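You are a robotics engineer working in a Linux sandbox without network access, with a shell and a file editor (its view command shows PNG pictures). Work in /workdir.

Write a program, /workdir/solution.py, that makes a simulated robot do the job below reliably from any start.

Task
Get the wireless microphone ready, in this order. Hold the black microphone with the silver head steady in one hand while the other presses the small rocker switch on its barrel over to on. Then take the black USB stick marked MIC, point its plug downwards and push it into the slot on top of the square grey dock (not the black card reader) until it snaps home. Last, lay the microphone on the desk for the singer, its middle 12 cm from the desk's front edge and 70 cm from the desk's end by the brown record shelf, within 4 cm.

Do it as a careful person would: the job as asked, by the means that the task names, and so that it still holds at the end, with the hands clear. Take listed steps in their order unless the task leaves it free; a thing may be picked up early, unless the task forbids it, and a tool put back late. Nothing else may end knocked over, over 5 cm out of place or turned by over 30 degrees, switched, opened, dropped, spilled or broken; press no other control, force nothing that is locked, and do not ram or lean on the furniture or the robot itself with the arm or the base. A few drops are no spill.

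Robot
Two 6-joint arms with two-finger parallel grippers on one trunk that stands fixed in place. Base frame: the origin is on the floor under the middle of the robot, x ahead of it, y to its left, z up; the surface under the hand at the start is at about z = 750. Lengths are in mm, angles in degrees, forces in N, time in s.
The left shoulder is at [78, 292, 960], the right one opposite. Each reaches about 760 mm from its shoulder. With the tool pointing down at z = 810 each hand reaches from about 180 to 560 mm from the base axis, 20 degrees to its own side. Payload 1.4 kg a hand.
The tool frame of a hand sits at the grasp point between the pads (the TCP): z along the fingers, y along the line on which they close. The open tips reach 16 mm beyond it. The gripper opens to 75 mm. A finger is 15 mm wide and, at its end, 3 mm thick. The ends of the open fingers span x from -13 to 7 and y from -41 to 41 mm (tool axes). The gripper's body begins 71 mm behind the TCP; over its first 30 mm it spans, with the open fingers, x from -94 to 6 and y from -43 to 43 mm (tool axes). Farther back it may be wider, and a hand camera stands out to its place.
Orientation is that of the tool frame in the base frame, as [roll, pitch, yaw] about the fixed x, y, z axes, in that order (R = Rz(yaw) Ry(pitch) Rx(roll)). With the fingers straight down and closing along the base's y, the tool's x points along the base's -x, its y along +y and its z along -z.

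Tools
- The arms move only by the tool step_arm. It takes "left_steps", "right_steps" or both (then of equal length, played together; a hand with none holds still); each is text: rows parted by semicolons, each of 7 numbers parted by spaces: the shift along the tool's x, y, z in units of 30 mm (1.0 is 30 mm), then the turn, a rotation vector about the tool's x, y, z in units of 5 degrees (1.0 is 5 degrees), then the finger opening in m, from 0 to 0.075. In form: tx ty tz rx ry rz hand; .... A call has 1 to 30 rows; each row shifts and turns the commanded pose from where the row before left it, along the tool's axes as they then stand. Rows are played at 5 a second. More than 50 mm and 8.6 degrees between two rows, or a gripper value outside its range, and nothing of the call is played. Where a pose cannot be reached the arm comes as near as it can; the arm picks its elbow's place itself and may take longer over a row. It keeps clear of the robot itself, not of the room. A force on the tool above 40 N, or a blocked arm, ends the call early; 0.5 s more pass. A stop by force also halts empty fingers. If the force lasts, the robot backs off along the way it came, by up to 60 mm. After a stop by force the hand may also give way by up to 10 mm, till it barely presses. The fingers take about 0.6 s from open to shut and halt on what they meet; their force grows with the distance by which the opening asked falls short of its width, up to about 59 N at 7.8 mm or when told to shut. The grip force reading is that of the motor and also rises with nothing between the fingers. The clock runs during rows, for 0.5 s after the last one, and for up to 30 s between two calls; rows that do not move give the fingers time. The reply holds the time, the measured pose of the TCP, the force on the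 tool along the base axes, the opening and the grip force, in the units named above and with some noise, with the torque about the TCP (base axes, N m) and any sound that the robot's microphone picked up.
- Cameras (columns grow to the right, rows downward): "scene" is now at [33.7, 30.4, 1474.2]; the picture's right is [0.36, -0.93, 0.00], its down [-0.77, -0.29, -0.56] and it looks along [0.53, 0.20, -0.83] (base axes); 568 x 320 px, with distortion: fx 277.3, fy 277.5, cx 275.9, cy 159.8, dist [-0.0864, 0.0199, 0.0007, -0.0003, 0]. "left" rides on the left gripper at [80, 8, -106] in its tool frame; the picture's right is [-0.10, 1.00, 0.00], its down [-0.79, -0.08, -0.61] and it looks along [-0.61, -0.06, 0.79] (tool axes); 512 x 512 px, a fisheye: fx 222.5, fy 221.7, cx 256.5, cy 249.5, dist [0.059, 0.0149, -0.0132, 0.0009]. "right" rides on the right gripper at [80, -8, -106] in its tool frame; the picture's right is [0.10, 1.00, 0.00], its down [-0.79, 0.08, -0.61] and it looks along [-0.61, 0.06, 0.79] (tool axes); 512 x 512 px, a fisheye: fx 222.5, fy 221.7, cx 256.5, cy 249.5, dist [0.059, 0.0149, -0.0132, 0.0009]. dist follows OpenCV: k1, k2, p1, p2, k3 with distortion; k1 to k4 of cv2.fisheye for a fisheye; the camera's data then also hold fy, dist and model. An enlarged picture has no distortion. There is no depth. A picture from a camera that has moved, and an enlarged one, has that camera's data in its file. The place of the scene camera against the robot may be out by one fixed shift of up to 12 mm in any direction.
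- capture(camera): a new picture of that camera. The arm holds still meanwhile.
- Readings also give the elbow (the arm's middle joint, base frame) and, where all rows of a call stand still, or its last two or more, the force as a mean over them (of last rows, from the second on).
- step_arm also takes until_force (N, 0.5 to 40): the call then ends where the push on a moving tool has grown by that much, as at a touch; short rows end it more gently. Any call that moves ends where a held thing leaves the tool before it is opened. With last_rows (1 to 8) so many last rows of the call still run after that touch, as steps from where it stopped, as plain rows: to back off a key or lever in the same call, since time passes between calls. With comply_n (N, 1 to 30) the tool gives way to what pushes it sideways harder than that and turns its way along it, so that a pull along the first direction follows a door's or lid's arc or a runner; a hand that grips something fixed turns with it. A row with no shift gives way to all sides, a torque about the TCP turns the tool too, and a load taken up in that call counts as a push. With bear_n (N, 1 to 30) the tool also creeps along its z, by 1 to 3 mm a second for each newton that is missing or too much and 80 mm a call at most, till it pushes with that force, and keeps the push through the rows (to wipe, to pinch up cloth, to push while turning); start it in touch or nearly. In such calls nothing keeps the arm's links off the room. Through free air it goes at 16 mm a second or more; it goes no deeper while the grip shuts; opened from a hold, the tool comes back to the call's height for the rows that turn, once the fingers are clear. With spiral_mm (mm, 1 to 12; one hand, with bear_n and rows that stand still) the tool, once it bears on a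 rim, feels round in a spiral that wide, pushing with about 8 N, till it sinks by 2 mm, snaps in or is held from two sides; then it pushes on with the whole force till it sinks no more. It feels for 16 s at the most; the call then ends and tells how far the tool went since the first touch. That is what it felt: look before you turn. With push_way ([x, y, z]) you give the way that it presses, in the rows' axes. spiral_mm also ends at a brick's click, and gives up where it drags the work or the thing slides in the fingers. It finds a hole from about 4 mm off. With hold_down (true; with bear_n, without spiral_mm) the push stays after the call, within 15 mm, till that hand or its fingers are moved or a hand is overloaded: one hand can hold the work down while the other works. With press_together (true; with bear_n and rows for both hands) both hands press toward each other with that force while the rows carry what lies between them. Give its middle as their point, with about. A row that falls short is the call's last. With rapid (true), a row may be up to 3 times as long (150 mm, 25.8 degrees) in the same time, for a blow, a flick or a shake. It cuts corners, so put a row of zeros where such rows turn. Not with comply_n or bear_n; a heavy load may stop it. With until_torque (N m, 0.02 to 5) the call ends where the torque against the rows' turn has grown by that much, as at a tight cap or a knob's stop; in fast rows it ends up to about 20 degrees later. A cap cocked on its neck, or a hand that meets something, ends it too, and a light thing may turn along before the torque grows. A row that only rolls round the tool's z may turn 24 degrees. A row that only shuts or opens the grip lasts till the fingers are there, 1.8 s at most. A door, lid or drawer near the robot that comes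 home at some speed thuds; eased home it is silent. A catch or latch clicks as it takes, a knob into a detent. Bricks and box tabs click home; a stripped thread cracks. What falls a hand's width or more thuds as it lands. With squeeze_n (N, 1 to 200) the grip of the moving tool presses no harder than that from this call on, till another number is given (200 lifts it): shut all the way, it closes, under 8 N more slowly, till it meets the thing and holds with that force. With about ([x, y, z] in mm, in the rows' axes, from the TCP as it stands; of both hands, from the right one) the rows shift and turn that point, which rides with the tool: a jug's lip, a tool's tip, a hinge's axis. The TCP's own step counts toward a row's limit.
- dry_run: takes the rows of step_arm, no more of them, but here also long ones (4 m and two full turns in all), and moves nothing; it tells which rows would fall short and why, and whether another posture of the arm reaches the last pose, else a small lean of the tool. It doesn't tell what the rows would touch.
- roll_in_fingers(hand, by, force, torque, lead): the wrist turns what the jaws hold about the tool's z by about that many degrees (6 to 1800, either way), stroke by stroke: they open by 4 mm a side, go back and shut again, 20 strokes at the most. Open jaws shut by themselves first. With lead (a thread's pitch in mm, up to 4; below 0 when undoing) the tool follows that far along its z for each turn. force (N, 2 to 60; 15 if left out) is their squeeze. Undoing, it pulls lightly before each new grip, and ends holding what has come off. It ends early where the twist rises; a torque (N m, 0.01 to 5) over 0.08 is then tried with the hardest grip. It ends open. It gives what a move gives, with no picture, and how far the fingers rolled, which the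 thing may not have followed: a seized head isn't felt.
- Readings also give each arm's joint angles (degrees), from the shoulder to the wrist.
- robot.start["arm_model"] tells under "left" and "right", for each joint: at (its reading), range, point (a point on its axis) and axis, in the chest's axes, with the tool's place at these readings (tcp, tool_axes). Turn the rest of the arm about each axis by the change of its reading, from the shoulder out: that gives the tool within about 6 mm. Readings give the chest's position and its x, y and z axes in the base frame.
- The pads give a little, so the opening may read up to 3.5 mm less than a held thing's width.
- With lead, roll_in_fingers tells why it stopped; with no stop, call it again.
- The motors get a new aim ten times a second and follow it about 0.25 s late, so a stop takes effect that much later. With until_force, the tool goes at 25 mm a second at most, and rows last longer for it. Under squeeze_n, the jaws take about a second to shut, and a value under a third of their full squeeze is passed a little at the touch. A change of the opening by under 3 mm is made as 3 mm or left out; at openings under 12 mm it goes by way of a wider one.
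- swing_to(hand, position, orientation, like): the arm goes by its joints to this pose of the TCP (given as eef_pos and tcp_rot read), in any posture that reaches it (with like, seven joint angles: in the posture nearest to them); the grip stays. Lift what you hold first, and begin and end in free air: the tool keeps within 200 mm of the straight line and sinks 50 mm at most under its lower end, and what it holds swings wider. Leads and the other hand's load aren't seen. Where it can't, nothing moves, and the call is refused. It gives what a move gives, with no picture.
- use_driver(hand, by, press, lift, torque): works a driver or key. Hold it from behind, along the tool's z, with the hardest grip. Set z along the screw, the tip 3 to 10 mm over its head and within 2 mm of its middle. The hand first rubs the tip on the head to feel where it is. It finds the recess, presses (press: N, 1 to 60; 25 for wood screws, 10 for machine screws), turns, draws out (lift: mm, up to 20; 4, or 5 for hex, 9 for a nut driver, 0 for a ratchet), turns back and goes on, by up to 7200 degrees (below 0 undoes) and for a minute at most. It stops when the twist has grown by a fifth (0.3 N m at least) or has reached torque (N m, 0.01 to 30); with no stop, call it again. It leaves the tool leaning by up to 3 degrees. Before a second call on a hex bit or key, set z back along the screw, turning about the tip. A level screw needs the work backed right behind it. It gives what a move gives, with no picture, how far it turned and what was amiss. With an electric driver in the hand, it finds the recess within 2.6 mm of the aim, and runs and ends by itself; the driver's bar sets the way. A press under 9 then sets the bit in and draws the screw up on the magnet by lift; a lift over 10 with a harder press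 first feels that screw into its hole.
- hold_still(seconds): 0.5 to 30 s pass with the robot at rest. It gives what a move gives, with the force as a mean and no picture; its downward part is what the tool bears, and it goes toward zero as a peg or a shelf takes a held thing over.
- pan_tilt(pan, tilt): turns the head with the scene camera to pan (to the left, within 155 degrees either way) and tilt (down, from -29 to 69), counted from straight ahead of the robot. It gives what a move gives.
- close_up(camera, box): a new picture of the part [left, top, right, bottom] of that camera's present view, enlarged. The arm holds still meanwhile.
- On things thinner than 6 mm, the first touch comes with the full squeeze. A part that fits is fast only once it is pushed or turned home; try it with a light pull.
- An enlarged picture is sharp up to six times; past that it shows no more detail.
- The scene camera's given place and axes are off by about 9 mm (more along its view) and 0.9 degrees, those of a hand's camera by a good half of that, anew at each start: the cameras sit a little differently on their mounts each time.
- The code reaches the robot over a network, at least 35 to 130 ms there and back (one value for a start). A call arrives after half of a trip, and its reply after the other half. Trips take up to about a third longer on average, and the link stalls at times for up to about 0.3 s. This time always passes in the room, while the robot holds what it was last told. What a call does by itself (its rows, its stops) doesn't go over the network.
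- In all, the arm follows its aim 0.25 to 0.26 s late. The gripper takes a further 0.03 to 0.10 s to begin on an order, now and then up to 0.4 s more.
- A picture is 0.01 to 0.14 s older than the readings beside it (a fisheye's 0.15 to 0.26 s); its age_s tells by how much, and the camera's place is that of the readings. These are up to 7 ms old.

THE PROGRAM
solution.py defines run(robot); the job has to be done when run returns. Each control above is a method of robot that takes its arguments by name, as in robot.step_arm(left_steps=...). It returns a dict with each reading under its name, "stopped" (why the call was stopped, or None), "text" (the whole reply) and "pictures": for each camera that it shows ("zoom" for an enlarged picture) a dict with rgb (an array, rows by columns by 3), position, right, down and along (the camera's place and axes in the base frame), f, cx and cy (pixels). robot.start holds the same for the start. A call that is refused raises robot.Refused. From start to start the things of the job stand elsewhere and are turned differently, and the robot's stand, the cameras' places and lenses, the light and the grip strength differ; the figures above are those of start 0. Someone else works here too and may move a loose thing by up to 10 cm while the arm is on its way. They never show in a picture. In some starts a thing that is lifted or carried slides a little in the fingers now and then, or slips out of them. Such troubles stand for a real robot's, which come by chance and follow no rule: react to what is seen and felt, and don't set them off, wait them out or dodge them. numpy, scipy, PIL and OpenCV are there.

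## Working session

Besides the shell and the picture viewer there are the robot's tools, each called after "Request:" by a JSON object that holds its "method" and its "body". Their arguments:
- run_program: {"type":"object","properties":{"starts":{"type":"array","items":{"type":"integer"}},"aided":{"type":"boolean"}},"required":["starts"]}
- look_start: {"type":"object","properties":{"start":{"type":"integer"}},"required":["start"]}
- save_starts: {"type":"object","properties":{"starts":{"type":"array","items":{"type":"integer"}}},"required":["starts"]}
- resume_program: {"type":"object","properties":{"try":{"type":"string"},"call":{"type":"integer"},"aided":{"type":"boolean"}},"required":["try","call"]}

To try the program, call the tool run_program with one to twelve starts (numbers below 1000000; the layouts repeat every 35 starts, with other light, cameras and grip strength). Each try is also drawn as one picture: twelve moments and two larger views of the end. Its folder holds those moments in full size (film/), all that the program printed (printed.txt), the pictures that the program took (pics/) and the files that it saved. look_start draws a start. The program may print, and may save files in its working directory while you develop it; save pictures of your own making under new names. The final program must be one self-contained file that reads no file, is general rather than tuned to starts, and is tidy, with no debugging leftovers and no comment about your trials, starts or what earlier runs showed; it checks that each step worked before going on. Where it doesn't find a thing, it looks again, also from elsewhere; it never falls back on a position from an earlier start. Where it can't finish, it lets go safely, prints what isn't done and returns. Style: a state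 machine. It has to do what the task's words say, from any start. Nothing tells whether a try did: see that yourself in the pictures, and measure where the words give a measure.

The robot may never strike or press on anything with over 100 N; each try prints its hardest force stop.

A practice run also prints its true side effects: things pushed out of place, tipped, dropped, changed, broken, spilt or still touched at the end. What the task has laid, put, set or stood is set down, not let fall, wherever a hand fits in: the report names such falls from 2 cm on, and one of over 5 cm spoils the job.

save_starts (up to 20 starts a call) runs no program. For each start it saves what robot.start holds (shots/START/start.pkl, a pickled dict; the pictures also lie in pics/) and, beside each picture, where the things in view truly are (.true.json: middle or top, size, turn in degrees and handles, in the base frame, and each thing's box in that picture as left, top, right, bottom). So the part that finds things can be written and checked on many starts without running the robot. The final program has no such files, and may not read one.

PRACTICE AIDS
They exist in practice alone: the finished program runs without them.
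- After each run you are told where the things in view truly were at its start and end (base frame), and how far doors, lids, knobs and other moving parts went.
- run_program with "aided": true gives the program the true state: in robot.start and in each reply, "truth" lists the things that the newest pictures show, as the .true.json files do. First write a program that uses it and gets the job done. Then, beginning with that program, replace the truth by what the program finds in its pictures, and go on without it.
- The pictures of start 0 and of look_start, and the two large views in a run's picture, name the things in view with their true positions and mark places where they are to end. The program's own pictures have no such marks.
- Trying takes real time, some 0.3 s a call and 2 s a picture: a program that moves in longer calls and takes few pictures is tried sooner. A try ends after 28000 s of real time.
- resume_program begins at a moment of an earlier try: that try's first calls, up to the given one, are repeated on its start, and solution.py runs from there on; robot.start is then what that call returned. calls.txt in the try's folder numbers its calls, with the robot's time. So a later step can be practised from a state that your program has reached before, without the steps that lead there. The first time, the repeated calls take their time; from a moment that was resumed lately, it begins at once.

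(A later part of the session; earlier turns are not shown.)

```bash
cd /workdir && cat src/p1* src/p2* src/p3*
```

```text
from contextlib import suppress

import cv2
import numpy as np
from scipy.spatial.distance import cdist
from scipy.spatial.transform import Rotation

DESK = 750.0
AHEAD, LEFT, UP = np.eye(3)


# ---------------------------------------------------------------- geometry

def unit(v):
    return v / np.linalg.norm(v, axis=-1, keepdims=True)


def heading(degrees):
    return np.array([np.cos(np.radians(degrees)), np.sin(np.radians(degrees)), 0.0])


def bearing(v):
    return np.degrees(np.arctan2(v[1], v[0]))


def turn(vector):
    return Rotation.from_rotvec(vector, degrees=True).as_matrix()


class Pose:
    """A rigid transform: place p (mm) and axes R (columns)."""

    def __init__(self, p=(0, 0, 0), R=np.eye(3)):
        self.p, self.R = np.array(p, float), np.array(R, float)

    def __matmul__(self, other):
        if isinstance(other, Pose):
            return Pose(self.p + self.R @ other.p, self.R @ other.R)
        return np.asarray(other, float) @ self.R.T + self.p

    def inv(self):
        return Pose(-self.R.T @ self.p, self.R.T)

    def moved(self, shift, by=None):
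        """Shifted, and turned about its own origin (base axes; mm, degrees)."""
        return Pose(self.p + shift, self.R if by is None else turn(by) @ self.R)

    def way_to(self, other):
        """The shift and turn that lead to the other pose."""
        return other.p - self.p, Rotation.from_matrix(other.R @ self.R.T).as_rotvec(degrees=True)

    def gap_to(self, other):
        return tuple(np.linalg.norm(part) for part in self.way_to(other))

    def line_to(self, other, mm=30.0, degrees=6.0):
        """Even steps that end at the other pose."""
        shift, by = self.way_to(other)
        count = int(max(np.linalg.norm(shift) / mm, np.linalg.norm(by) / degrees)) + 1
        return [self.moved(shift * k / count, by * k / count) for k in range(1, count + 1)]


def flat(place, yaw):
    return Pose(place, turn(yaw * UP))


def leaning(way, side, lean, point, place):
    """A tool that points along way, leant toward side (its camera's side), with one of its points at a place."""
    c, s = np.cos(np.radians(lean)), np.sin(np.radians(lean))
    x, z = side * c + way * s, way * c - side * s
    R = np.column_stack([x, np.cross(z, x), z])
    return Pose(place - R @ point, R)


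# ---------------------------------------------------------------- the arms' build

SHOULDERS = {"left": np.array([60.0, 300.0, 960.0]), "right": np.array([60.0, -300.0, 960.0])}
JOINT_LOW, JOINT_HIGH = np.array([-148, -88, 12, -88, -88, -118]), np.array([173, 118, 175, 88, 88, 118])
UPPER_ARM, FOREARM, FOREARM_BEND, WRIST_LINK = 264.0, np.hypot(245, 60), np.arctan2(60, 245), 74.1
STIFFNESS = np.array([80, 80, 80, 10, 10, 10]) * 1000 * np.radians(1) ** 2  # N mm for each square degree
FRICTION = np.array([0.12, 0.75, 0.25, 0.2, 0.2, 0.3])  # degrees that a joint trails before it moves
WRIST = np.array([-44.0, 0.0, -166.3])
LENS = np.array([80.0, 0.0, -106.0])
TIP, FINGER_END, HEEL = np.array([[5.8, 0.0, 16.0], [1.3, 0.0, 16.0], [-5.5, 0.0, 16.0]])


def joints_for(side, tool):
    """Joint angles for a tool pose, or None out of reach."""
    x, z, wrist = tool.R[:, 0], tool.R[:, 2], tool @ WRIST - SHOULDERS[side]
    out = heading(bearing(wrist))
    across = np.array([-out[1], out[0], 0.0])
    pitch = np.arctan2(z[2], z @ out)
    far, high = wrist @ out - 20 - WRIST_LINK * np.cos(pitch), wrist[2] - WRIST_LINK * np.sin(pitch)
    span = np.hypot(far, high)
    if not 60 < span < UPPER_ARM + FOREARM:
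        return None
    upper = np.arctan2(high, far) + np.arccos((UPPER_ARM ** 2 + span ** 2 - FOREARM ** 2) / (2 * UPPER_ARM * span))
    elbow = np.arccos((span ** 2 - UPPER_ARM ** 2 - FOREARM ** 2) / (2 * UPPER_ARM * FOREARM)) + FOREARM_BEND
    bend = (upper - elbow - pitch + np.pi) % (2 * np.pi) - np.pi
    roll = np.arctan2(x @ across, tool.R[:, 1] @ across)
    return np.degrees([np.arctan2(out[1], out[0]), np.pi / 2 - upper, elbow, bend, np.arcsin(z @ across), roll])


def tool_at(side, joints):
    """The tool pose for joint angles."""
    swing, lift, elbow, bend, yaw, roll = joints
    pose = flat(SHOULDERS[side], swing) @ Pose(20 * AHEAD, turn(lift * LEFT))
    pose = pose @ Pose(UPPER_ARM * UP, turn(elbow * LEFT)) @ Pose((-60, 0, 245), turn(bend * LEFT))
    return pose @ Pose(WRIST_LINK * UP, turn(-yaw * AHEAD) @ turn(roll * UP)) @ Pose(-WRIST)


def levers(side, joints, point):
    """How far a point of the tool goes for a degree of each joint."""
    place = tool_at(side, joints) @ point
    return np.array([(tool_at(side, joints + nudge) @ point - place) / 0.01 for nudge in 0.01 * np.eye(6)])


def slack(side, *tools):
    """How many degrees the nearest joint stays from its end in these poses, with 3 mm of spare reach as one degree."""
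    least = 90.0
    for tool in tools:
        joints = joints_for(side, tool)
        if joints is None:
            return -90.0
        spare = (UPPER_ARM + FOREARM) * (1 - np.cos((np.radians(joints[2]) - FOREARM_BEND) / 2))
        least = min(least, (joints - JOINT_LOW).min(), (JOINT_HIGH - joints).min(), spare / 3)
    return least


class Balls:
    """A body as a set of spheres, for clearances."""

    def __init__(self, centres=np.zeros((0, 3)), radii=np.zeros(0)):
        self.centres, self.radii = centres, radii

    @staticmethod
    def along(*chains):
        """From chains (first ball, last ball, count), each ball as x, y, z, radius."""
        rows = np.vstack([np.linspace(first, last, count) for first, last, count in chains])
        return Balls(rows[:, :3], rows[:, 3])

    def at(self, pose):
        return Balls(pose @ self.centres, self.radii)

    def __add__(self, other):
        return Balls(np.vstack([self.centres, other.centres]), np.append(self.radii, other.radii))

    def gap(self, other):
        return (cdist(self.centres, other.centres) - self.radii[:, None] - other.radii).min(initial=999.0)

    def height(self):
        return (self.centres[:, 2] - self.radii).min() - DESK


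CHEST = Balls.along(*[((x, -350, 845, 50), (x, 350, 845, 50), 24) for x in (70, 130)],
                    *[((60, y, 900, 75), (60, y, 980, 75), 3) for y in (-300, 300)])  # the plate and the arms' feet on it


def hand_body(opening):
    """The gripper with its camera and wrist, without the last 25 mm of the fingers."""
    chains = [((-44, 0, -105, 42), (-44, 0, -150, 34), 3), ((-44, 0, -180, 52), (-44, 0, -200, 52), 2),
              ((-10, 0, -115, 7), (70, 0, -115, 7), 8), ((88, -8, -116, 18), (88, 8, -116, 18), 2)]
    for sign in (-1, 1):
        near, far = sign * (opening / 2 + 4), sign * (opening / 2 + 13)
        chains += [((-4, near, -10, 5), (-7, far, -66, 14), 6), ((-26, near, -10, 5), (-68, far, -64, 13), 7),
                   ((-7, far, -70, 14), (-82, far, -70, 14), 6), ((-7, sign * 31, -80, 14), (-82, sign * 31, -80, 14), 6)]
    return Balls.along(*chains)


# ---------------------------------------------------------------- fitting shapes to pictures

# How a part stands out from its surround, as (layer of the view, sense).
DARK, LIGHT, EITHER, BLACK, BY_BLACK = (0, 1), (0, -1), (0, 0), (1, 1), (1, 0)


class View:
    """A picture with its camera, whose given place is corrected by a pose."""

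    def __init__(self, picture, correction=Pose()):
        self.rgb = picture["rgb"]
        self.eye = correction @ picture["position"]
        self.axes = np.array([picture["right"], picture["down"], picture["along"]], float) @ correction.R.T
        self.focal = np.array([picture["f"], picture.get("fy", picture["f"])])
        self.centre = np.array([picture["cx"], picture["cy"]])
        self.model, self.dist = picture.get("model"), picture.get("dist")
        self.grey = self.rgb.astype(np.float32).mean(axis=2)
        self.level = cv2.GaussianBlur(np.sqrt(self.grey + 4), (0, 0), 0.8)
        self.layers = self.level, self.unshadowed()

    def unshadowed(self):
        """A layer in which only black things are dark: shadows keep the desk's warm hue."""
        hue = cv2.GaussianBlur(np.log((self.rgb[..., 0] + np.float32(3)) / (self.rgb[..., 2] + np.float32(3))), (0, 0), 1.5)
        dim, lit = np.percentile(self.level, [30, 85])
        unclipped = self.rgb.max(axis=2) <= max(245, np.percentile(self.rgb.max(axis=2), 20))
        desk = np.median(hue[unclipped & (self.level >= np.percentile(self.level[unclipped], 85))])
        span = np.clip(desk - np.percentile(hue[self.level <= dim], 15), 0.06, 0.3)
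        warm = 0.5 + 3 * (hue - desk + min(span / 2, span - 0.085)) / max(span, 0.12)
        warm = cv2.erode(warm, cv2.getStructuringElement(cv2.MORPH_ELLIPSE, (5, 5)))
        return 1.5 * cv2.GaussianBlur(np.clip(np.maximum(warm, 3 * self.level / lit - 1.9), 0, 1), (0, 0), 0.6)

    def boost(self, point):
        """Makes the faint steps on a dark thing at that place count."""
        self.layers = [8 * np.log(cv2.GaussianBlur(self.grey, (0, 0), 0.1 * self.pixels_per_mm(point)) + 4)]

    def project(self, points):
        q = (np.asarray(points, float) - self.eye) @ self.axes.T
        r = np.maximum(np.hypot(q[..., 0], q[..., 1]), 1e-9)
        if self.model == "fisheye":
            t = np.arctan2(r, q[..., 2])
            bent = t * np.polyval([*self.dist[::-1], 1], t * t)
        else:
            bent = r / np.maximum(q[..., 2], 1e-3)
            if self.model:
                bent = bent * np.polyval([self.dist[1], self.dist[0], 1], bent * bent)
        return q[..., :2] * (bent / r)[..., None] * self.focal + self.centre

    def ray(self, uv):
        """The line of sight through a pixel of an enlarged picture."""
        return unit(np.append((uv - self.centre) / self.focal, 1.0) @ self.axes)

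    def at_height(self, point, height):
        """Where the line of sight through a point meets that height."""
        return self.eye + (point - self.eye) * (height - self.eye[2]) / (point[2] - self.eye[2])

    def sample(self, image, uv):
        uv = np.asarray(uv, np.float32)
        flat = uv.reshape(-1, uv.shape[-2], 2)
        out = cv2.remap(image, flat[..., 0], flat[..., 1], cv2.INTER_LINEAR, borderMode=cv2.BORDER_REPLICATE)
        return out.reshape(uv.shape[:-1] + image.shape[2:])

    def shows(self, uv, margin=2):
        size = np.array(self.grey.shape[::-1])
        return np.all((uv >= margin) & (uv <= size - 1 - margin), axis=-1)

    def pixels_per_mm(self, point):
        return self.focal[0] / max((point - self.eye) @ self.axes[2], 30.0)


def rounded_box(low, high, radius=0.0):
    """Points whose hull is a box with rounded edges."""
    low, high = np.array(low, float), np.array(high, float)
    a, b = np.meshgrid(np.radians(np.linspace(0, 90, 5)), np.radians(np.linspace(0, 90, 5)))
    octant = np.stack([np.cos(a) * np.cos(b), np.sin(a) * np.cos(b), np.sin(b)], -1).reshape(-1, 3)
    signs = np.array([[x, y, z] for x in (-1, 1) for y in (-1, 1) for z in (-1, 1)])
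    reach = (high - low) / 2 - radius + radius * octant
    return np.unique(((low + high) / 2 + signs[:, None] * reach).reshape(-1, 3), axis=0)


def inside(uv, polygon, margin=0.0):
    """Which pixels lie in a convex polygon that has been widened by the margin."""
    side = unit(np.roll(polygon, -1, 0) - polygon)
    gap = uv[:, None] - polygon
    return np.all(gap[..., 0] * side[:, 1] - gap[..., 1] * side[:, 0] < margin, axis=1)


def hull(view, points):
    uv = view.project(points)
    order = cv2.convexHull(uv.astype(np.float32), returnPoints=False)[:, 0]
    return order, uv[order]


def trace(points, uv, spacing):
    """Even samples along a closed line, with their outward normals in the picture."""
    points, uv = np.vstack([points, points[:1]]), np.vstack([uv, uv[:1]])
    step = np.diff(uv, axis=0)
    length = np.hypot(*step.T) + 1e-9
    run = np.concatenate([[0], np.cumsum(length)])
    at = np.arange(spacing / 2, run[-1], max(spacing, run[-1] / 1500))
    k = np.searchsorted(run, at) - 1
    part = ((at - run[k]) / length[k])[:, None]
    sense = np.sign(np.sum(uv[:-1, 0] * uv[1:, 1] - uv[1:, 0] * uv[:-1, 1]))
    normal = sense * step[k, ::-1] * [1, -1] / length[k, None]
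    return points[k] * (1 - part) + points[k + 1] * part, normal


class Shape:
    """Convex solids and printed marks, each with its tone. A solid hides the outlines of those after it and of those with
    its own tone; one without a tone hides all."""

    def __init__(self, solids, marks=()):
        self.solids, self.marks = solids, marks

    def edges(self, view, pose, spacing, covers=()):
        hulls = [hull(view, pose @ points) for points, _ in self.solids]
        found = []
        for i, ((points, tone), (order, uv)) in enumerate(zip(self.solids, hulls)):
            if tone is None:
                continue
            X, normal = trace(points[order], uv, spacing)
            at = view.project(pose @ X)
            free = np.ones(len(X), bool)
            for j, (_, other) in enumerate(hulls):
                if j < i or j > i and self.solids[j][1] in (None, tone):
                    free &= ~inside(at, other, 1.0)
            found.append((X[free], normal[free], np.tile(tone, (free.sum(), 1))))
        for line, outward, tone in self.marks:
            X, normal = trace(line, view.project(pose @ line), spacing)
            free = np.sum(unit(pose.inv() @ view.eye - X) * outward(X), axis=1) > 0.15
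            found.append((X[free], normal[free], np.tile(tone, (free.sum(), 1))))
        X, normal, tone = (np.concatenate(column) for column in zip(*found))
        at = view.project(pose @ X)
        free = np.ones(len(X), bool)
        for cover in covers:
            free &= ~inside(at, hull(view, cover)[1], 4.0)
        return X[free], normal[free], tone[free]


def rises(view, uv, normal, tone, steps, span):
    """How much the picture changes in the expected sense over a span of steps along the samples' normals."""
    across, layer, sense = uv[:, None] + steps[:, None] * normal[:, None], tone[:, :1], tone[:, 1:]
    profile = np.choose(layer, [view.sample(image, across) for image in view.layers])
    change = profile[:, span:] - profile[:, :-span]
    return np.where(sense, change * sense, np.abs(change))


def nearest_edges(view, uv, normal, tone, reach):
    """For each sample: how far along its normal the best edge lies, and how strong that is."""
    s = np.arange(-reach - 1.5, reach + 1.6, 0.5)
    slope = rises(view, uv, normal, tone, s, 4) / 2
    s, left, mid, right = s[3:-3], slope[:, :-2], slope[:, 1:-1], slope[:, 2:]
    merit = np.sqrt(np.maximum(mid, 0)) * np.exp(-0.5 * (s / reach) ** 2) * ((mid >= left) & (mid > right))
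    rows, k = np.arange(len(uv)), merit.argmax(axis=1)
    left, mid, right = left[rows, k], mid[rows, k], right[rows, k]
    fine = 0.25 * (left - right) / np.minimum(left - 2 * mid + right, -1e-6)
    return s[k] + np.clip(fine, -0.5, 0.5), np.where(merit[rows, k] > 0, mid, 0)


def refine(view, shape, pose, guess, spread, covers=(), reaches=(2, 1.4, 1, 0.7, 0.5)):
< truncated lines 328-348 >
...change / 0.6)))


def search(view, shape, guesses, radius, covers=(), keep=3, grain=1.2):
    """Slides each guess over the picture by up to radius (mm); gives the poses whose edges agree best."""
    density = view.pixels_per_mm(np.mean([guess.p for guess in guesses], axis=0))
    scale = min(1.0, 1 / (grain * density))
    r = int(radius * density * scale) + 1
    fields = []
    for image in view.layers:
        small = cv2.GaussianBlur(cv2.resize(image, None, fx=scale, fy=scale, interpolation=cv2.INTER_AREA), (0, 0), 1)
        slopes = np.gradient(small)
        fields.append([np.pad(slope / (np.hypot(*slopes) + 0.25), 2 * r) for slope in slopes])
    found = []
    for guess in guesses:
        X, normal, tone = shape.edges(view, guess, 2.5 / scale, covers)
        corners = np.rint((view.project(guess @ X) + 0.5) * scale - 0.5).astype(int) + r
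        total = np.zeros((2 * r + 1, 2 * r + 1), np.float32)
        for (u, v), (nu, nv), (layer, sense) in zip(corners, normal.astype(np.float32), tone.tolist()):
            down, right = fields[layer]
            if 0 <= u < right.shape[1] - 2 * r and 0 <= v < right.shape[0] - 2 * r:
                window = np.s_[v:v + 2 * r + 1, u:u + 2 * r + 1]
                agree = nu * right[window] + nv * down[window]
                total += agree * sense if sense else np.abs(agree)
        v, u = np.unravel_index(total.argmax(), total.shape)
        sight = view.ray(view.project(guess.p) + (np.array([u, v]) - r) / scale)
        place = view.eye + sight * np.linalg.norm(guess.p - view.eye)
        found.append((total.max() / max(len(X), 1), Pose(place, guess.R)))
    return [pose for _, pose in sorted(found, key=lambda item: -item[0])[:keep]]


def locate(view, shape, guess, spread, radius, covers=(), tries=14):
    """The pose near the guess that fits the picture best, and the share of its edges that were found. Each band of
    distances from the camera gets its own try."""
    dice = np.random.default_rng(0)
    best, score = guess, -1.0
    for share in (1.0, 0.4, 0.15):
        centre, reach = best, radius * share
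        for band in np.linspace(-reach, reach, tries * max(2, int(reach / 6))).reshape(-1, tries):
            turns = dice.uniform(-1.7, 1.7, (tries, 3)) * spread[3:] * share @ guess.R.T
            guesses = [centre.moved(depth * unit(centre.p - view.eye), by) for depth, by in zip(band, turns)]
            start, = search(view, shape, guesses, reach + 2, covers, keep=1, grain=max(0.7, reach / 40))
            pose, fit = refine(view, shape, start, guess, spread, covers)
            if fit > score:
                best, score = pose, fit
    return best, score


def recognise(view, shape, guesses, spread, radius):
    """The same from many guesses at a thing on the desk, whose height is known."""
    starts = search(view, shape, guesses, radius)
    fits = [locate(view, shape, Pose(view.at_height(start.p, guesses[0].p[2]), start.R), spread, radius / 3, tries=6)
            for start in starts]
    return max(fits, key=lambda fit: fit[1])


# ---------------------------------------------------------------- the things

def lathe(*profile):
    """Points of a round body about the x axis, from (x, radius) pairs."""
    return np.array([(x, *r * heading(a)[:2]) for x, r in profile for a in range(0, 360, 10)])


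def printed(corners, height, tone):
    return np.array([(x, y, height) for x, y in corners]), lambda points: UP, tone


def oblong(left, right, low, high):
    return [(left, low), (right, low), (right, high), (left, high)]


def arc(x, half_x, half_y, first, last):
    return [(x + half_x * heading(a)[0], half_y * heading(a)[1]) for a in np.linspace(first, last, 17)]


# The microphone: x runs to its head, z to its switch.
MIC = Shape([(lathe((-97.5, 12.5), (-96.8, 14), (-95, 14.6), (5, 16.6)), BLACK), (lathe((4, 16.6), (44, 20.7)), BLACK),
             (lathe((44, 22.4), (48.5, 25.6), (81, 25.6), (98, 16), (101.5, 8)), None)],
            [(lathe((44, 21)), lambda points: unit(points * [0, 1, 1]), BY_BLACK)] * 2)
MIC_BODY = Balls.along(((-84, 0, 0, 16), (40, 0, 0, 21), 10), ((62, 0, 0, 26), (74, 0, 0, 26), 2))
SWITCH = np.array([-21.5, 0.0, 19.0])
PRESS_POINT = np.array([-15.0, -1.0, 22.0])
MIC_WEIGHT, MIC_BALANCE = 2.1, 15 * AHEAD


def rocker(angle):
    """The switch as it stands out of the barrel, with its I and O."""

    def on_top(corners):
        return Pose((-21.5, 0, 15.8), turn(angle * LEFT)) @ [(x, y, 5.2) for x, y in corners]

    foot = [(x, y, 16.2) for x, y in oblong(-29.3, -13.7, -4.1, 4.1)]
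    marks = (oblong(2.4, 5.4, -0.28, 0.28), LIGHT), (arc(-4, 1.5, 1.5, 0, 339), LIGHT), (arc(-4, 0.8, 0.8, 0, 339), DARK)
    return Shape([(np.vstack([on_top(oblong(-7.7, 7.7, -3.8, 3.8)), foot]), EITHER)],
                 [(on_top(line), lambda points: UP, tone) for line, tone in marks] * 2)


SWITCH_OFF, SWITCH_ON = rocker(-10), rocker(10)

# The stick: x runs to its plug, z out of its label.
LETTER_M = [(5.5, 4.6), (3.7, 4.6), (3.7, -3.1), (1.7, 4.6), (0.2, 4.6), (-1.9, -3.1), (-1.9, 4.6), (-3.6, 4.6),
            (-3.6, -4.6), (-0.9, -4.6), (0.9, 2.1), (2.8, -4.6), (5.5, -4.6)]
LETTER_C = arc(-13, -4.75, 4.85, 32, 328) + arc(-13, -2.6, 3.05, 328, 32)
STICK_CASE, STICK_PLUG = rounded_box([-27, -9.5, -4.5], [15, 9.5, 4.5], 1.5), rounded_box([14, -6, -2.25], [27, 6, 2.25])
STICK = Shape([(STICK_CASE, DARK), (STICK_PLUG, EITHER)],
              [printed(letter, 4.6, LIGHT) for letter in (LETTER_M, oblong(-7.25, -5.35, -4.6, 4.6), LETTER_C)])
STICK_CLOSE = Shape([(STICK_CASE, EITHER), (STICK_PLUG, EITHER)], STICK.marks)
STICK_BODY = Balls.along(((-20, 0, 0, 10), (20, 0, 0, 10), 5))

# The dock: its origin is the slot, y runs to its back, away from the words "label to back".
SLOT = [printed(oblong(-6.4, 6.4, -2.6, 2.6), 0, DARK)]
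WORDS = [printed(oblong(left, right, -23.1, -19.5), 0, LIGHT) for left, right in ((-19.4, -5.3), (-2.7, 2.8), (5.3, 19.2))]
DOCK = Shape([(rounded_box([-35, -35, -27.5], [35, 35, 0], 5.7), EITHER)], SLOT * 4 + WORDS * 2)
SEAMS = [(flat((0, 0, 0), yaw) @ [(35, y, z) for y, z in oblong(-29, 29, -19.8, -18.4)], lambda points, yaw=yaw: heading(yaw), DARK)
         for yaw in (0, 90, 180, 270)]
DOCK_CLOSE = Shape(DOCK.solids, SLOT * 4 + WORDS + SEAMS)
DOCK_BODY = Balls.along(*[((-23, y, -13, 14), (23, y, -13, 14), 4) for y in (-23, -8, 8, 23)])


def mic_lying(place, yaw, roll=0.0):
    return flat((place[0], place[1], DESK + 21.5), yaw) @ Pose(R=turn(-4 * LEFT) @ turn(roll * AHEAD))


def stick_lying(place, yaw, roll=0):
    return flat((place[0], place[1], DESK + (9.5 if roll % 180 else 4.5)), yaw) @ Pose(R=turn(roll * AHEAD))


def roll_of(pose):
    return np.degrees(np.arctan2(pose.R[2, 1], pose.R[2, 2]))


def patch(view, pose, left, right, low, high, height):
    """The colours on an oblong of a thing."""
    x, y = np.meshgrid(np.linspace(left, right, 24), np.linspace(low, high, 8))
    points = np.stack([x, y, np.full_like(x, height)], axis=-1)
    return view.sample(view.rgb, view.project(pose @ points)).reshape(-1, 3).astype(float)


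def find_switch(view, mic, state, covers, span):
    """The microphone, slid and rolled (by up to span) to where its switch is seen; and how well that fits."""
    guesses = [mic @ Pose(R=turn(roll * AHEAD)) for roll in range(-span, span + 1, 8)]
    guesses = [guess for guess in guesses if guess.R[:, 2] @ unit(view.eye - guess @ SWITCH) > 0.25
               and view.shows(view.project(guess @ SWITCH), 50)]
    fits = [refine(view, state, start, guess, (4, 1, 1, 4, 0.3, 0.3), covers, reaches=(0.7, 0.5, 0.3))
            for guess in guesses for start in search(view, state, [guess], 4, covers, grain=0.2)]
    return max(fits, key=lambda fit: fit[1], default=(mic, 0.0))


def find_mic(view, place):
    """Only a black barrel with a lighter head counts."""
    guesses = [mic_lying(view.at_height(place, DESK + 21.5), yaw) for yaw in range(0, 360, 8)]
    mic, score = recognise(view, MIC, guesses, (20, 20, 20, 0.1, 1.5, 4), 70)
    mic = Pose(view.at_height(mic.p, DESK + 21.5), mic.R)
    barrel, head = (np.percentile(patch(view, mic, *span, -8, 8, 0), share) for span, share in (((-90, 30), 80), ((58, 88), 50)))
    return mic, score if barrel < min(0.8 * head, 0.45 * np.percentile(view.grey, 70)) else 0.0


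def magnification(view, mic):
    """How much larger than life the desk looks, as the camera's given height is not exact; by the microphone's length."""
    seen = lying = mic_lying(mic.p, bearing(mic.R[:, 0]))
    for _ in range(3):
        seen, _ = refine(view, MIC, seen, Pose(seen.p, lying.R), (60, 60, 60, 0.1, 0.3, 4))
    return np.clip((view.eye - lying.p)[2] / (view.eye - seen.p)[2], 0.97, 1.04)


def find_stick(view, place):
    """Only a black stick counts. It shows the right label, or that faces away and its outline fits all the better."""
    best, score = None, 0.0
    for roll in (0, 180, 90, -90):
        guesses = [stick_lying(place, yaw, roll) for yaw in range(0, 360, 10)]
        stick, fit = recognise(view, STICK, guesses, (20, 20, 15, 1, 1, 5), 18) if abs(roll) != 90 else \
            recognise(view, STICK, guesses, (20, 15, 20, 1, 5, 1), 18)
        fit -= 0.12 if roll else 0
        top = patch(view, flat(stick.p, bearing(stick.R[:, 0])), -24, 12, -3, 3, guesses[0].p[2] - DESK).max(axis=1)
        lettered = np.ptp(np.percentile(top, [15, 85])) > 0.2 * np.median(view.grey)
        if np.percentile(top, 15) < 0.42 * np.median(view.grey) and lettered == (roll == 0) and fit > score:
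            best, score = stick_lying(view.at_height(stick.p, guesses[0].p[2]), bearing(stick.R[:, 0]), roll), fit
        if score > 0.75:
            break
    return best, score


def find_dock(view, place):
    """Only a box with words beside its slot counts, and not a black one."""
    tilts = [np.zeros(3)] + [18 * heading(way) for way in range(0, 360, 60)]
    guesses = [flat(view.at_height(place, DESK + 18) + 11 * UP, yaw).moved(0, by) for yaw in range(0, 360, 10) for by in tilts]
    starts = search(view, DOCK, guesses, 45, keep=3, grain=1.0)
    fits = [locate(view, DOCK, Pose(view.at_height(start.p, DESK + 32), start.R), (1.5, 1.5, 8, 10, 10, 4), 3, tries=20)
            for start in starts]
    dock, score = max(fits, key=lambda fit: fit[1])
    black = np.median(patch(view, dock, -20, 20, 6, 26, 0)) < 0.25 * np.percentile(view.grey, 70)
    height = DESK + 27.5 * dock.R[2, 2] + 33 * np.abs(dock.R[2, :2]).sum()
    return Pose(view.at_height(dock.p, height), dock.R), 0.0 if black else score


# ---------------------------------------------------------------- the desk, from the head's camera

def disc(mm, cell):
    return cv2.getStructuringElement(cv2.MORPH_ELLIPSE, (int(mm / cell) | 1,) * 2)


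class Desk:
    """The desk's top as seen from above: its corner by the shelf, and what is dark on it."""

    CELL = 3.0

    def __init__(self, view, corner=None):
        x, y = np.meshgrid(np.arange(100, 1300, self.CELL), np.arange(-700, 800, self.CELL), indexing="ij")
        self.grid = np.stack([x, y, np.full_like(x, DESK)], axis=-1)
        uv = view.project(self.grid)
        shown = view.shows(uv)
        self.corner = corner or self.find_corner(np.log(view.sample(view.grey, uv) + 25), shown)
        light = view.sample(view.rgb, uv).max(axis=2).astype(np.float32)
        bare = cv2.blur(cv2.morphologyEx(light, cv2.MORPH_CLOSE, np.ones((41, 41))), (9, 9))
        self.on_top = shown & (self.margin(self.grid) > 4)
        self.darkness = np.clip(1 - light / np.maximum(bare, 1), 0, 1) * self.on_top
        self.black = (light < 0.33 * np.percentile(light[self.on_top], 70)) & self.on_top

    def find_corner(self, level, shown):
        """The corner's frame: x runs along the front edge away from the shelf's end, y into the desk."""
        slope = np.stack(np.gradient(cv2.GaussianBlur(level, (0, 0), 1.2)), axis=-1)
        strong = shown & (np.hypot(slope[..., 0], slope[..., 1]) > 0.02)
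        places, slope = self.grid[strong][:, :2], slope[strong]

        def brightest_step(angles, chosen):
            lines = []
            for angle in angles:
                normal = heading(angle)[:2]
                rise = slope[chosen] @ normal
                rise = np.clip(rise, 0, 0.2) * (rise > 0.95 * np.hypot(*slope[chosen].T))
                votes = np.convolve(np.bincount((places[chosen] @ normal + 2000).astype(int), rise, 4000), np.hanning(11), "same")
                lines.append((votes.max(), angle, votes.argmax() - 1999.5))
            return max(lines)[1:]

        inward, front = brightest_step(np.arange(-80, 10, 0.5), np.hypot(*places.T) < 1000)
        depth = places @ heading(inward)[:2] - front
        along, end = brightest_step(np.arange(-3, 3.1, 0.5) + inward - 90, (depth > 10) & (depth < 350))
        corner = np.linalg.solve([heading(inward)[:2], heading(along)[:2]], [front, end])
        return flat((*corner, DESK), inward - 90)

    def margin(self, points):
        """How far points lie inside the front edge and the end."""
        return (self.corner.inv() @ points)[..., :2].min(axis=-1)

    def spots(self, length, width, count, last, grey=False):
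        """The places within reach that look most like a black or grey oblong of that size. The pose in which it was
        last seen, if there is one, and the places near that come first."""
        near = np.s_[40:250, 60:410]
        grid, darkness = self.grid[near], self.darkness[near]
        likeness = np.exp(-((darkness - 0.6) / 0.2) ** 2) if grey else np.minimum(darkness, 0.6)
        u, v = np.mgrid[-40:41, -40:41] * self.CELL
        merit = np.zeros_like(likeness)
        for c, s, _ in map(heading, range(0, 180, 12)):
            beyond = np.maximum(np.abs(u * c + v * s) - length / 2, np.abs(v * c - u * s) - width / 2)
            body, ring = beyond < 0, (beyond > 4) & (beyond < 10 + width / 3)
            merit = np.maximum(merit, cv2.filter2D(likeness, -1, np.float32(body / body.sum() - ring / ring.sum())))
        merit *= self.on_top[near]
        if last:
            yield last.p
            merit *= np.exp(-np.linalg.norm(grid - last.p, axis=-1) / 400)
        for _ in range(count):
            place = grid.reshape(-1, 3)[merit.argmax()]
            yield place
            merit[np.linalg.norm(grid - place, axis=-1) < length * 0.6] = 0

    def clutter(self, known):
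        """Black things other than the known ones, as balls; wide ones count as taller."""
        found = Balls()
        for width, radius, stride in ((24, 13, 4), (130, 38, 10)):
            core = cv2.erode(cv2.morphologyEx(self.black.astype(np.uint8), cv2.MORPH_OPEN, disc(width, self.CELL)),
                             disc(1.5 * radius, self.CELL))
            centres = self.grid[::stride, ::stride][core[::stride, ::stride] > 0] + radius * UP
            centres = centres[(cdist(centres, known.centres) - known.radii).min(axis=1) > 16]
            found += Balls(centres, np.full(len(centres), radius))
        return found
```

```bash
cd /workdir && cat src/p4*
```

```text
# ---------------------------------------------------------------- moving and looking

class Setback(Exception):
    """A step did not work out."""


class Thing:
    """Something of the job. Its place is where it lies, or where it lay before a hand took it."""

    def __init__(self, name, shape, body=None, place=None):
        self.name, self.shape, self.body, self.place = name, shape, body, place
        self.holder = None

    @property
    def landmarks(self):
        """The points that a picture of it should take in: those of its fitted parts that no fingers hide."""
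        points = np.vstack([points for points, tone in self.shape.solids if tone])
        return np.maximum(points, -45) if self.holder else points

    @property
    def pose(self):
        return self.holder.pose @ self.holder.hold if self.holder else self.place

    def balls(self):
        return self.body.at(self.pose) if self.pose else Balls()

    def outline(self, doubt):
        """The shape to fit. Once its place is nearly known, edges count whatever is behind them."""
        if self.shape is DOCK and doubt < 30:
            return DOCK_CLOSE
        return STICK_CLOSE if self.shape is STICK and doubt < 8 else self.shape


class Link:
    """The robot, with its newest readings."""

    def __init__(self, robot):
        self.robot, self.readings, self.sounds = robot, robot.start, ""

    def call(self, control, **arguments):
        try:
            reply = getattr(self.robot, control)(**arguments)
        except self.robot.Refused as refusal:
            raise Setback(f"{control} was refused: {refusal}") from refusal
        if "left_eef_pos" in reply:
            self.readings = reply
        self.sounds += " ".join(line for line in reply["text"].splitlines() if line.startswith("heard"))
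        return reply

    def play(self, moves):
        """Leads each of these arms through its aims, all at the same time."""
        rows = {arm: arm.rows(aims) for arm, aims in moves.items()}
        count = max(map(len, rows.values()))
        rows = {arm.side + "_steps": own + arm.rows([arm.aim] * (count - len(own))) for arm, own in rows.items()}
        for first in range(0, count, 30):
            reply = self.call("step_arm", **{key: ";".join(own[first:first + 30]) for key, own in rows.items()})
            if reply["stopped"] or "as far as the arm can" in reply["text"]:
                for arm in moves:
                    arm.aim, arm.astray = arm.reading, True
                raise Setback(f"a move fell short: {reply['stopped'] or 'out of reach'}")

    def enlarge(self, camera, whole, points, margin):
        """An enlarged picture of points, with a margin (mm); whole is that camera's full view."""
        uv = whole.project((points[:, None] + margin * np.vstack([np.eye(3), -np.eye(3)])).reshape(-1, 3))
        size = np.array(whole.grey.shape[::-1])
        half = np.clip(np.ptp(uv, axis=0) / 2, size / 12, size / 4)
        middle = np.clip((uv.min(axis=0) + uv.max(axis=0)) / 2, half, size - half)
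        while whole.model == "fisheye" and np.hypot(*(np.abs(middle - whole.centre) + half)) > 0.48 * size[0]:
            middle += 0.05 * (whole.centre - middle)  # the lens's rim cannot be enlarged
        box = [int(edge) for edge in (*(middle - half), *(middle + half))]
        return self.call("close_up", camera=camera, box=box)["pictures"]["zoom"]


FINGER_POINT = np.array([(x, y, z) for z, ends, thickness in ((16, (5.8, -5.5), 2.6), (-9.9, (6.2, -27.3), 6.8))
                         for x in ends for y in (0.1, thickness)])
FINGER_ROOT = np.vstack([FINGER_POINT[4:] + 0.7 * UP, [(x, y, -68) for x in (8, -88) for y in (0, 30)]])
FINGER = np.vstack([FINGER_POINT, FINGER_ROOT])


def pair(corners, opening):
    """A part of a finger, on both fingers."""
    return [(corners + [0, opening / 2, 0]) * [1, sign, 1] for sign in (-1, 1)]


class Arm:
    """One arm. Its readings are off by a shift and a turn, which each sight of a known thing measures anew."""

    def __init__(self, link, side):
        self.link, self.side = link, side
        self.view = View(link.readings["pictures"][side], self.reading.inv())
        self.shift, self.turn = np.zeros(3), np.zeros(3)
        self.lens_shift = None
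        self.aim, self.astray, self.asked_opening = self.reading, True, 75.0
        self.way, self.lead = np.zeros(6), np.zeros(6)
        self.thing = self.hold = self.grip = None

    @property
    def reading(self):
        angles = Rotation.from_euler("xyz", self.link.readings[self.side + "_tcp_rot"], degrees=True)
        return Pose(self.link.readings[self.side + "_eef_pos"], angles.as_matrix())

    @property
    def pose(self):
        return self.reading.moved(self.shift, self.turn)

    @property
    def opening(self):
        return self.link.readings[self.side + "_opening"]

    def joints(self, pose=None):
        """The joint angles as they read now, or as they will read in a pose."""
        joints = joints_for(self.side, self.reading if pose is None else pose.moved(-self.shift, -self.turn))
        if joints is None:
            raise Setback(f"the {self.side} arm cannot reach that far")
        return joints

    def pose_at(self, joints):
        return tool_at(self.side, joints).moved(self.shift, self.turn)

    def balls(self):
        return hand_body(self.opening).at(self.pose)

    def take(self, thing):
        """The pads have centred the thing and squared it to them. The grip stays as taken, the hold as last seen."""
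        hold = self.pose.inv() @ thing.pose
        axis, kept = (hold.R[:, 0], AHEAD + UP) if thing.shape is MIC else (hold.R[:, np.abs(hold.R[1]).argmax()], LEFT)
        self.hold = self.grip = hold.moved(-hold.p * LEFT, np.degrees(np.cross(axis, unit(axis * kept))))
        self.thing, thing.holder = thing, self

    def release(self, opening):
        if self.thing and self.thing.holder is self:
            self.thing.holder = None
        self.thing = None
        self.fingers(opening)

    def forget_bearings(self):
        self.shift, self.turn = np.zeros(3), np.zeros(3)

    def rows(self, aims):
        """The rows that lead through these aims."""
        rows = []
        for goal in aims:
            for aim in self.aim.line_to(goal, 48, 8.3):
                shift, by = self.aim.way_to(aim)
                numbers = (*(shift @ self.aim.R / 30), *(by @ self.aim.R / 5), self.asked_opening / 1000)
                rows.append(" ".join(f"{number:.5f}" for number in numbers))
                self.aim = aim
        return rows

    def send(self, aims):
        """Rows count from the commanded pose. While that is unknown, as after a stop, a swing on the spot sets it first."""
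        if self.astray:
            place, angles, joints = (self.link.readings[self.side + name] for name in ("_eef_pos", "_tcp_rot", "_joint angles"))
            here = self.reading
            with suppress(Setback):
                self.link.call("swing_to", hand=self.side, position=list(place), orientation=list(angles), like=list(joints))
                self.aim, self.astray = here, False
        self.link.play({self: aims})

    def push(self, point, force):
        """By how much the soft joints' aims must lead to press with a force at a point of the tool."""
        return levers(self.side, self.joints(), point) @ force / STIFFNESS

    def burden(self, joints):
        """The same to carry the microphone."""
        loaded = self.thing and self.thing.shape is MIC
        return levers(self.side, joints, self.hold @ MIC_BALANCE) @ UP * MIC_WEIGHT / STIFFNESS if loaded else np.zeros(6)

    def follow(self, route, pushes=None):
        """Goes through joint angles, one set a row. Each joint's aim leads by its friction, by what it has lacked and by
        its share of the load and of a push."""
        aims, last = [], self.joints()
        for joints, push in zip(route, pushes or [0] * len(route)):
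            moving = np.abs(joints - last) > FRICTION / 4
            self.way, last = np.where(moving, np.sign(joints - last), self.way), np.where(moving, joints, last)
            aim = joints + FRICTION * self.way + self.lead + self.burden(joints) + push
            aims.append(tool_at(self.side, np.clip(aim, JOINT_LOW - 8 * np.eye(6)[2], JOINT_HIGH)))
        self.send(aims + aims[-1:] * (1 if pushes else 2))

    def learn(self, joints):
        """Adds to the lead of the joints that have stopped short of these angles."""
        miss = joints - self.joints()
        most = np.array([0.2, 0.8, 0.8, 2.4, 2.4, 1.2])
        self.lead = np.clip(self.lead + 0.7 * np.clip(miss, -2, 2) * (miss * self.way > 0), -most, most)

    def move(self, goal, step=15.0, within=4.0, tries=4):
        """In a straight line, with corrections till the fingertips are that near their place."""
        for attempt in range(tries):
            if attempt:
                self.learn(self.joints(goal))
            self.follow([self.joints(pose) for pose in self.pose.line_to(goal, step)])
            miss = np.linalg.norm(self.pose @ TIP - goal @ TIP)
            if miss < within:
                break
        if miss > 35:
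            raise Setback(f"the {self.side} hand does not get where it is sent")

    def relax(self):
        """Puts each joint's aim in the middle of its friction."""
        self.way[:] = 0
        self.follow([self.joints()])

    def nudge(self, point, shift):
        """Moves a point of the tool a little with the light joints. The aim is only shifted, as turns come in coarse
        steps; the shoulder's share of that is lost in its friction."""
        joints, light = self.joints(), [0, 2, 3]
        change, arms = np.zeros(6), levers(self.side, joints, point)[light]
        change[light] = np.linalg.solve(arms @ arms.T + 0.3 * np.eye(3), arms @ shift)  # damped: elbow and wrist can line up
        change /= max(1, np.abs(change).max() / 2)
        way = np.where(np.abs(change) > FRICTION / 8, np.sign(change), self.way)
        change += 0.8 * FRICTION * (way - self.way)
        change[1], self.way = -change[2] - change[3], way
        self.send([self.aim.moved(change @ levers(self.side, joints, WRIST))] * 2)

    def trim(self, point, place, within, tries=8):
        """Brings a point of the tool the last millimetres to its place."""
        for _ in range(tries):
            miss = place - self.pose @ point
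            if np.linalg.norm(miss * [1, 1, 0.4]) < within:
                break
            self.nudge(point, 0.8 * miss)

    def touch_down(self, goal):
        """Comes to a pose at the desk by way of a light touch, which tells the true height."""
        lowest = min(-12, DESK - 7 - (goal @ TIP)[2])
        self.follow([self.joints(goal.moved(height * UP)) for height in np.arange(12, lowest, -3)])
        self.relax()
        height = (self.pose @ [TIP, HEEL])[:, 2].min() - DESK
        if height > 22:
            raise Setback(f"the {self.side} hand has met something above the desk")
        say("touch", round(height, 1))
        self.shift[2] -= height
        if np.linalg.norm(self.pose @ TIP - goal @ TIP) < 10:
            self.trim(TIP, goal @ TIP, 1.2, tries=4)
        if np.linalg.norm(self.pose @ TIP - goal @ TIP) > 4:
            self.move(goal, step=3, within=2.5)

    def travel(self, goal, obstacles):
        """By the joints, in an arch as high as the obstacles ask. An empty hand wants the more room the farther it is
        from the ends of its way; a held thing stays low."""
        first, last = self.joints(), self.joints(goal)
        self.lead = np.zeros(6)
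        body = hand_body(self.opening) + Balls(TIP[None], np.array([8.0]))
        if self.thing:
            body += self.thing.body.at(self.hold)

        def room(pose):
            return min(body.at(pose).gap(obstacles), body.at(pose).height())

        def spare(pose):
            wanted = [tight - 3 + (0 if self.thing else np.linalg.norm(pose.p - end) / 6) for end, tight in ends]
            return room(pose) - min(40, *wanted)

        routes, ends = [], [(pose.p, room(pose)) for pose in (self.pose, goal)]
        count = 4 + int(max(np.abs(last - first).max() / 6, self.pose.gap_to(goal)[0] / (16 if self.thing else 30)))
        for arch in (0, 3, 6, 10, 15, 22):
            route = [first + (last - first) * s - np.eye(6)[1] * arch * min(1, 4 * s, 4 - 4 * s)
                     for s in np.linspace(0, 1, count + 1)[1:]]
            routes.append((min(spare(self.pose_at(joints)) for joints in route), -arch, route))
            if routes[-1][0] >= 0:
                break
        lacking, _, route = max(routes)
        say("travel", self.side, _, round(lacking), [round(tight) for _, tight in ends])
        if lacking < -45:
            raise Setback(f"the {self.side} hand has no free way")
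        self.follow(route)
        if self.pose.gap_to(goal)[0] > 6:
            self.move(goal)

    def fingers(self, opening):
        self.asked_opening = opening
        self.send([self.aim] * 5)

    def look(self, points, margin):
        """An enlarged picture of the points, from the hand as it is believed to stand."""
        picture = self.link.enlarge(self.side, self.view, self.pose.inv() @ points, margin)
        return View(picture, self.pose @ Pose(np.zeros(3) if self.lens_shift is None else self.lens_shift) @ self.reading.inv())

    def covers(self):
        """What the fingers and the thing in them hide."""
        held = [self.thing.pose @ points for points, _ in self.thing.shape.solids] if self.thing else []
        return [self.pose @ points for points in pair(FINGER, self.opening)] + held

    def fingertips(self):
        """The fingers' points, as a thing to look at."""
        parts = (FINGER_POINT, DARK), (FINGER_ROOT, None)
        shape = Shape([(points, tone) for part, tone in parts for points in pair(part, self.opening)])
        return Thing(self.side + " fingers", shape, place=self.pose)

    def camera_error(self):
        """How well the open fingers are seen, and how far the camera then sits from its given place."""
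        seen, score = self.behold(self.fingertips(), 12, 0.4)
        return score, TIP - self.pose.inv() @ (seen @ TIP)

    def adopt(self, seen, believed):
        """Puts the difference between a thing as seen and as believed down to the arm's readings."""
        self.shift, self.turn = self.reading.way_to(believed @ seen.inv() @ self.pose)

    def behold(self, thing, doubt, twist, covers=(), faint=False):
        """Where a thing is seen that is within doubt (mm) and about twist (degrees) of where it is believed to be; and
        how well it fits."""
        self.link.call("hold_still", seconds=0.5)
        shape, holder = thing.outline(doubt), thing.holder
        if holder and holder is not self:
            fingers = [(holder.hold.inv() @ points, None) for points in pair(FINGER, holder.opening)]
            shape = Shape(shape.solids + fingers, shape.marks)
        view = self.look(thing.pose @ thing.landmarks, 12 + doubt)
        if faint:
            view.boost(thing.pose.p)
        axes = np.array([0.05 if thing.shape is MIC else 1, 1, 1])
        seen, score = locate(view, shape, thing.pose, (*[doubt / 3] * 3, *(twist * axes)), doubt, covers)
        if score < 0.65 and doubt < 30:
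            wider = 2 * twist + (0 if thing.holder else 2)
            farther, fit = locate(view, shape, thing.pose, (*[doubt / 3 + 4] * 3, *(wider * axes)), doubt + 12, covers)
            seen, score = (farther, fit) if fit > max(score + 0.15, 0.6) else (seen, score)
        return seen, score

    def observe(self, thing, doubt, twist, covers=()):
        seen, score = self.behold(thing, doubt, twist, covers)
        if score < (0.66 if doubt > 30 else 0.35):
            raise Setback(f"the {self.side} hand does not see the {thing.name} where it should be")
        return seen

    def sight(self, thing, doubt, twist):
        """Takes the arm's bearings from a thing."""
        self.adopt(self.observe(thing, doubt, twist, self.covers()), thing.pose)

    def guide(self, other, doubt):
        """Gives the other arm its bearings against the stick in this hand: each camera looks at the other hand's part.
        A look tells places across its line of sight best, and turns about it. False if neither look has found anything."""
        aside = (self.pose.inv() @ (other.pose @ LENS))[1]
        hiding = [(self.hold.inv() @ finger, None) for finger in pair(FINGER, self.opening) if np.sign(finger[0, 1]) * aside > 40]
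        stick = Thing("stick", Shape(STICK_CLOSE.solids + hiding), place=self.thing.pose)
        known = np.zeros((2, 3, 3))
        for viewer, least in ((other, 0.84), (self, 0.7)):
            if viewer is other:
                seen, fit = other.behold(stick, doubt, 2 + doubt / 15, other.covers(), faint=True)
            else:
                fingers, fit = self.behold(other.fingertips(), doubt, 2 + doubt / 10, self.covers())
                seen = other.pose @ fingers.inv() @ stick.pose
            if fit > least and (not known.any() or stick.pose.gap_to(seen)[0] < doubt + 3):
                line = unit(stick.pose.p - viewer.pose @ LENS)
                told = np.array([np.eye(3) - 0.9 * np.outer(line, line), np.outer(line, line) + 0.15 * np.eye(3)])
                known += told
                change = np.linalg.solve(known, told @ np.array(stick.pose.way_to(seen))[..., None])[..., 0]
                other.adopt(stick.pose.moved(*change), stick.pose)
                doubt = min(doubt, 16)
        say("guide", other.shift, other.turn)
        return known.any()

    def gauge_hold(self, doubt):
        """Finds how the thing sits in the fingers, between which it can slide and pivot."""
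        twist = 0.4 + 0.7 * doubt * np.abs(self.hold.R[1])
        self.hold = self.pose.inv() @ self.observe(self.thing, doubt, twist, self.covers()[:2])
```

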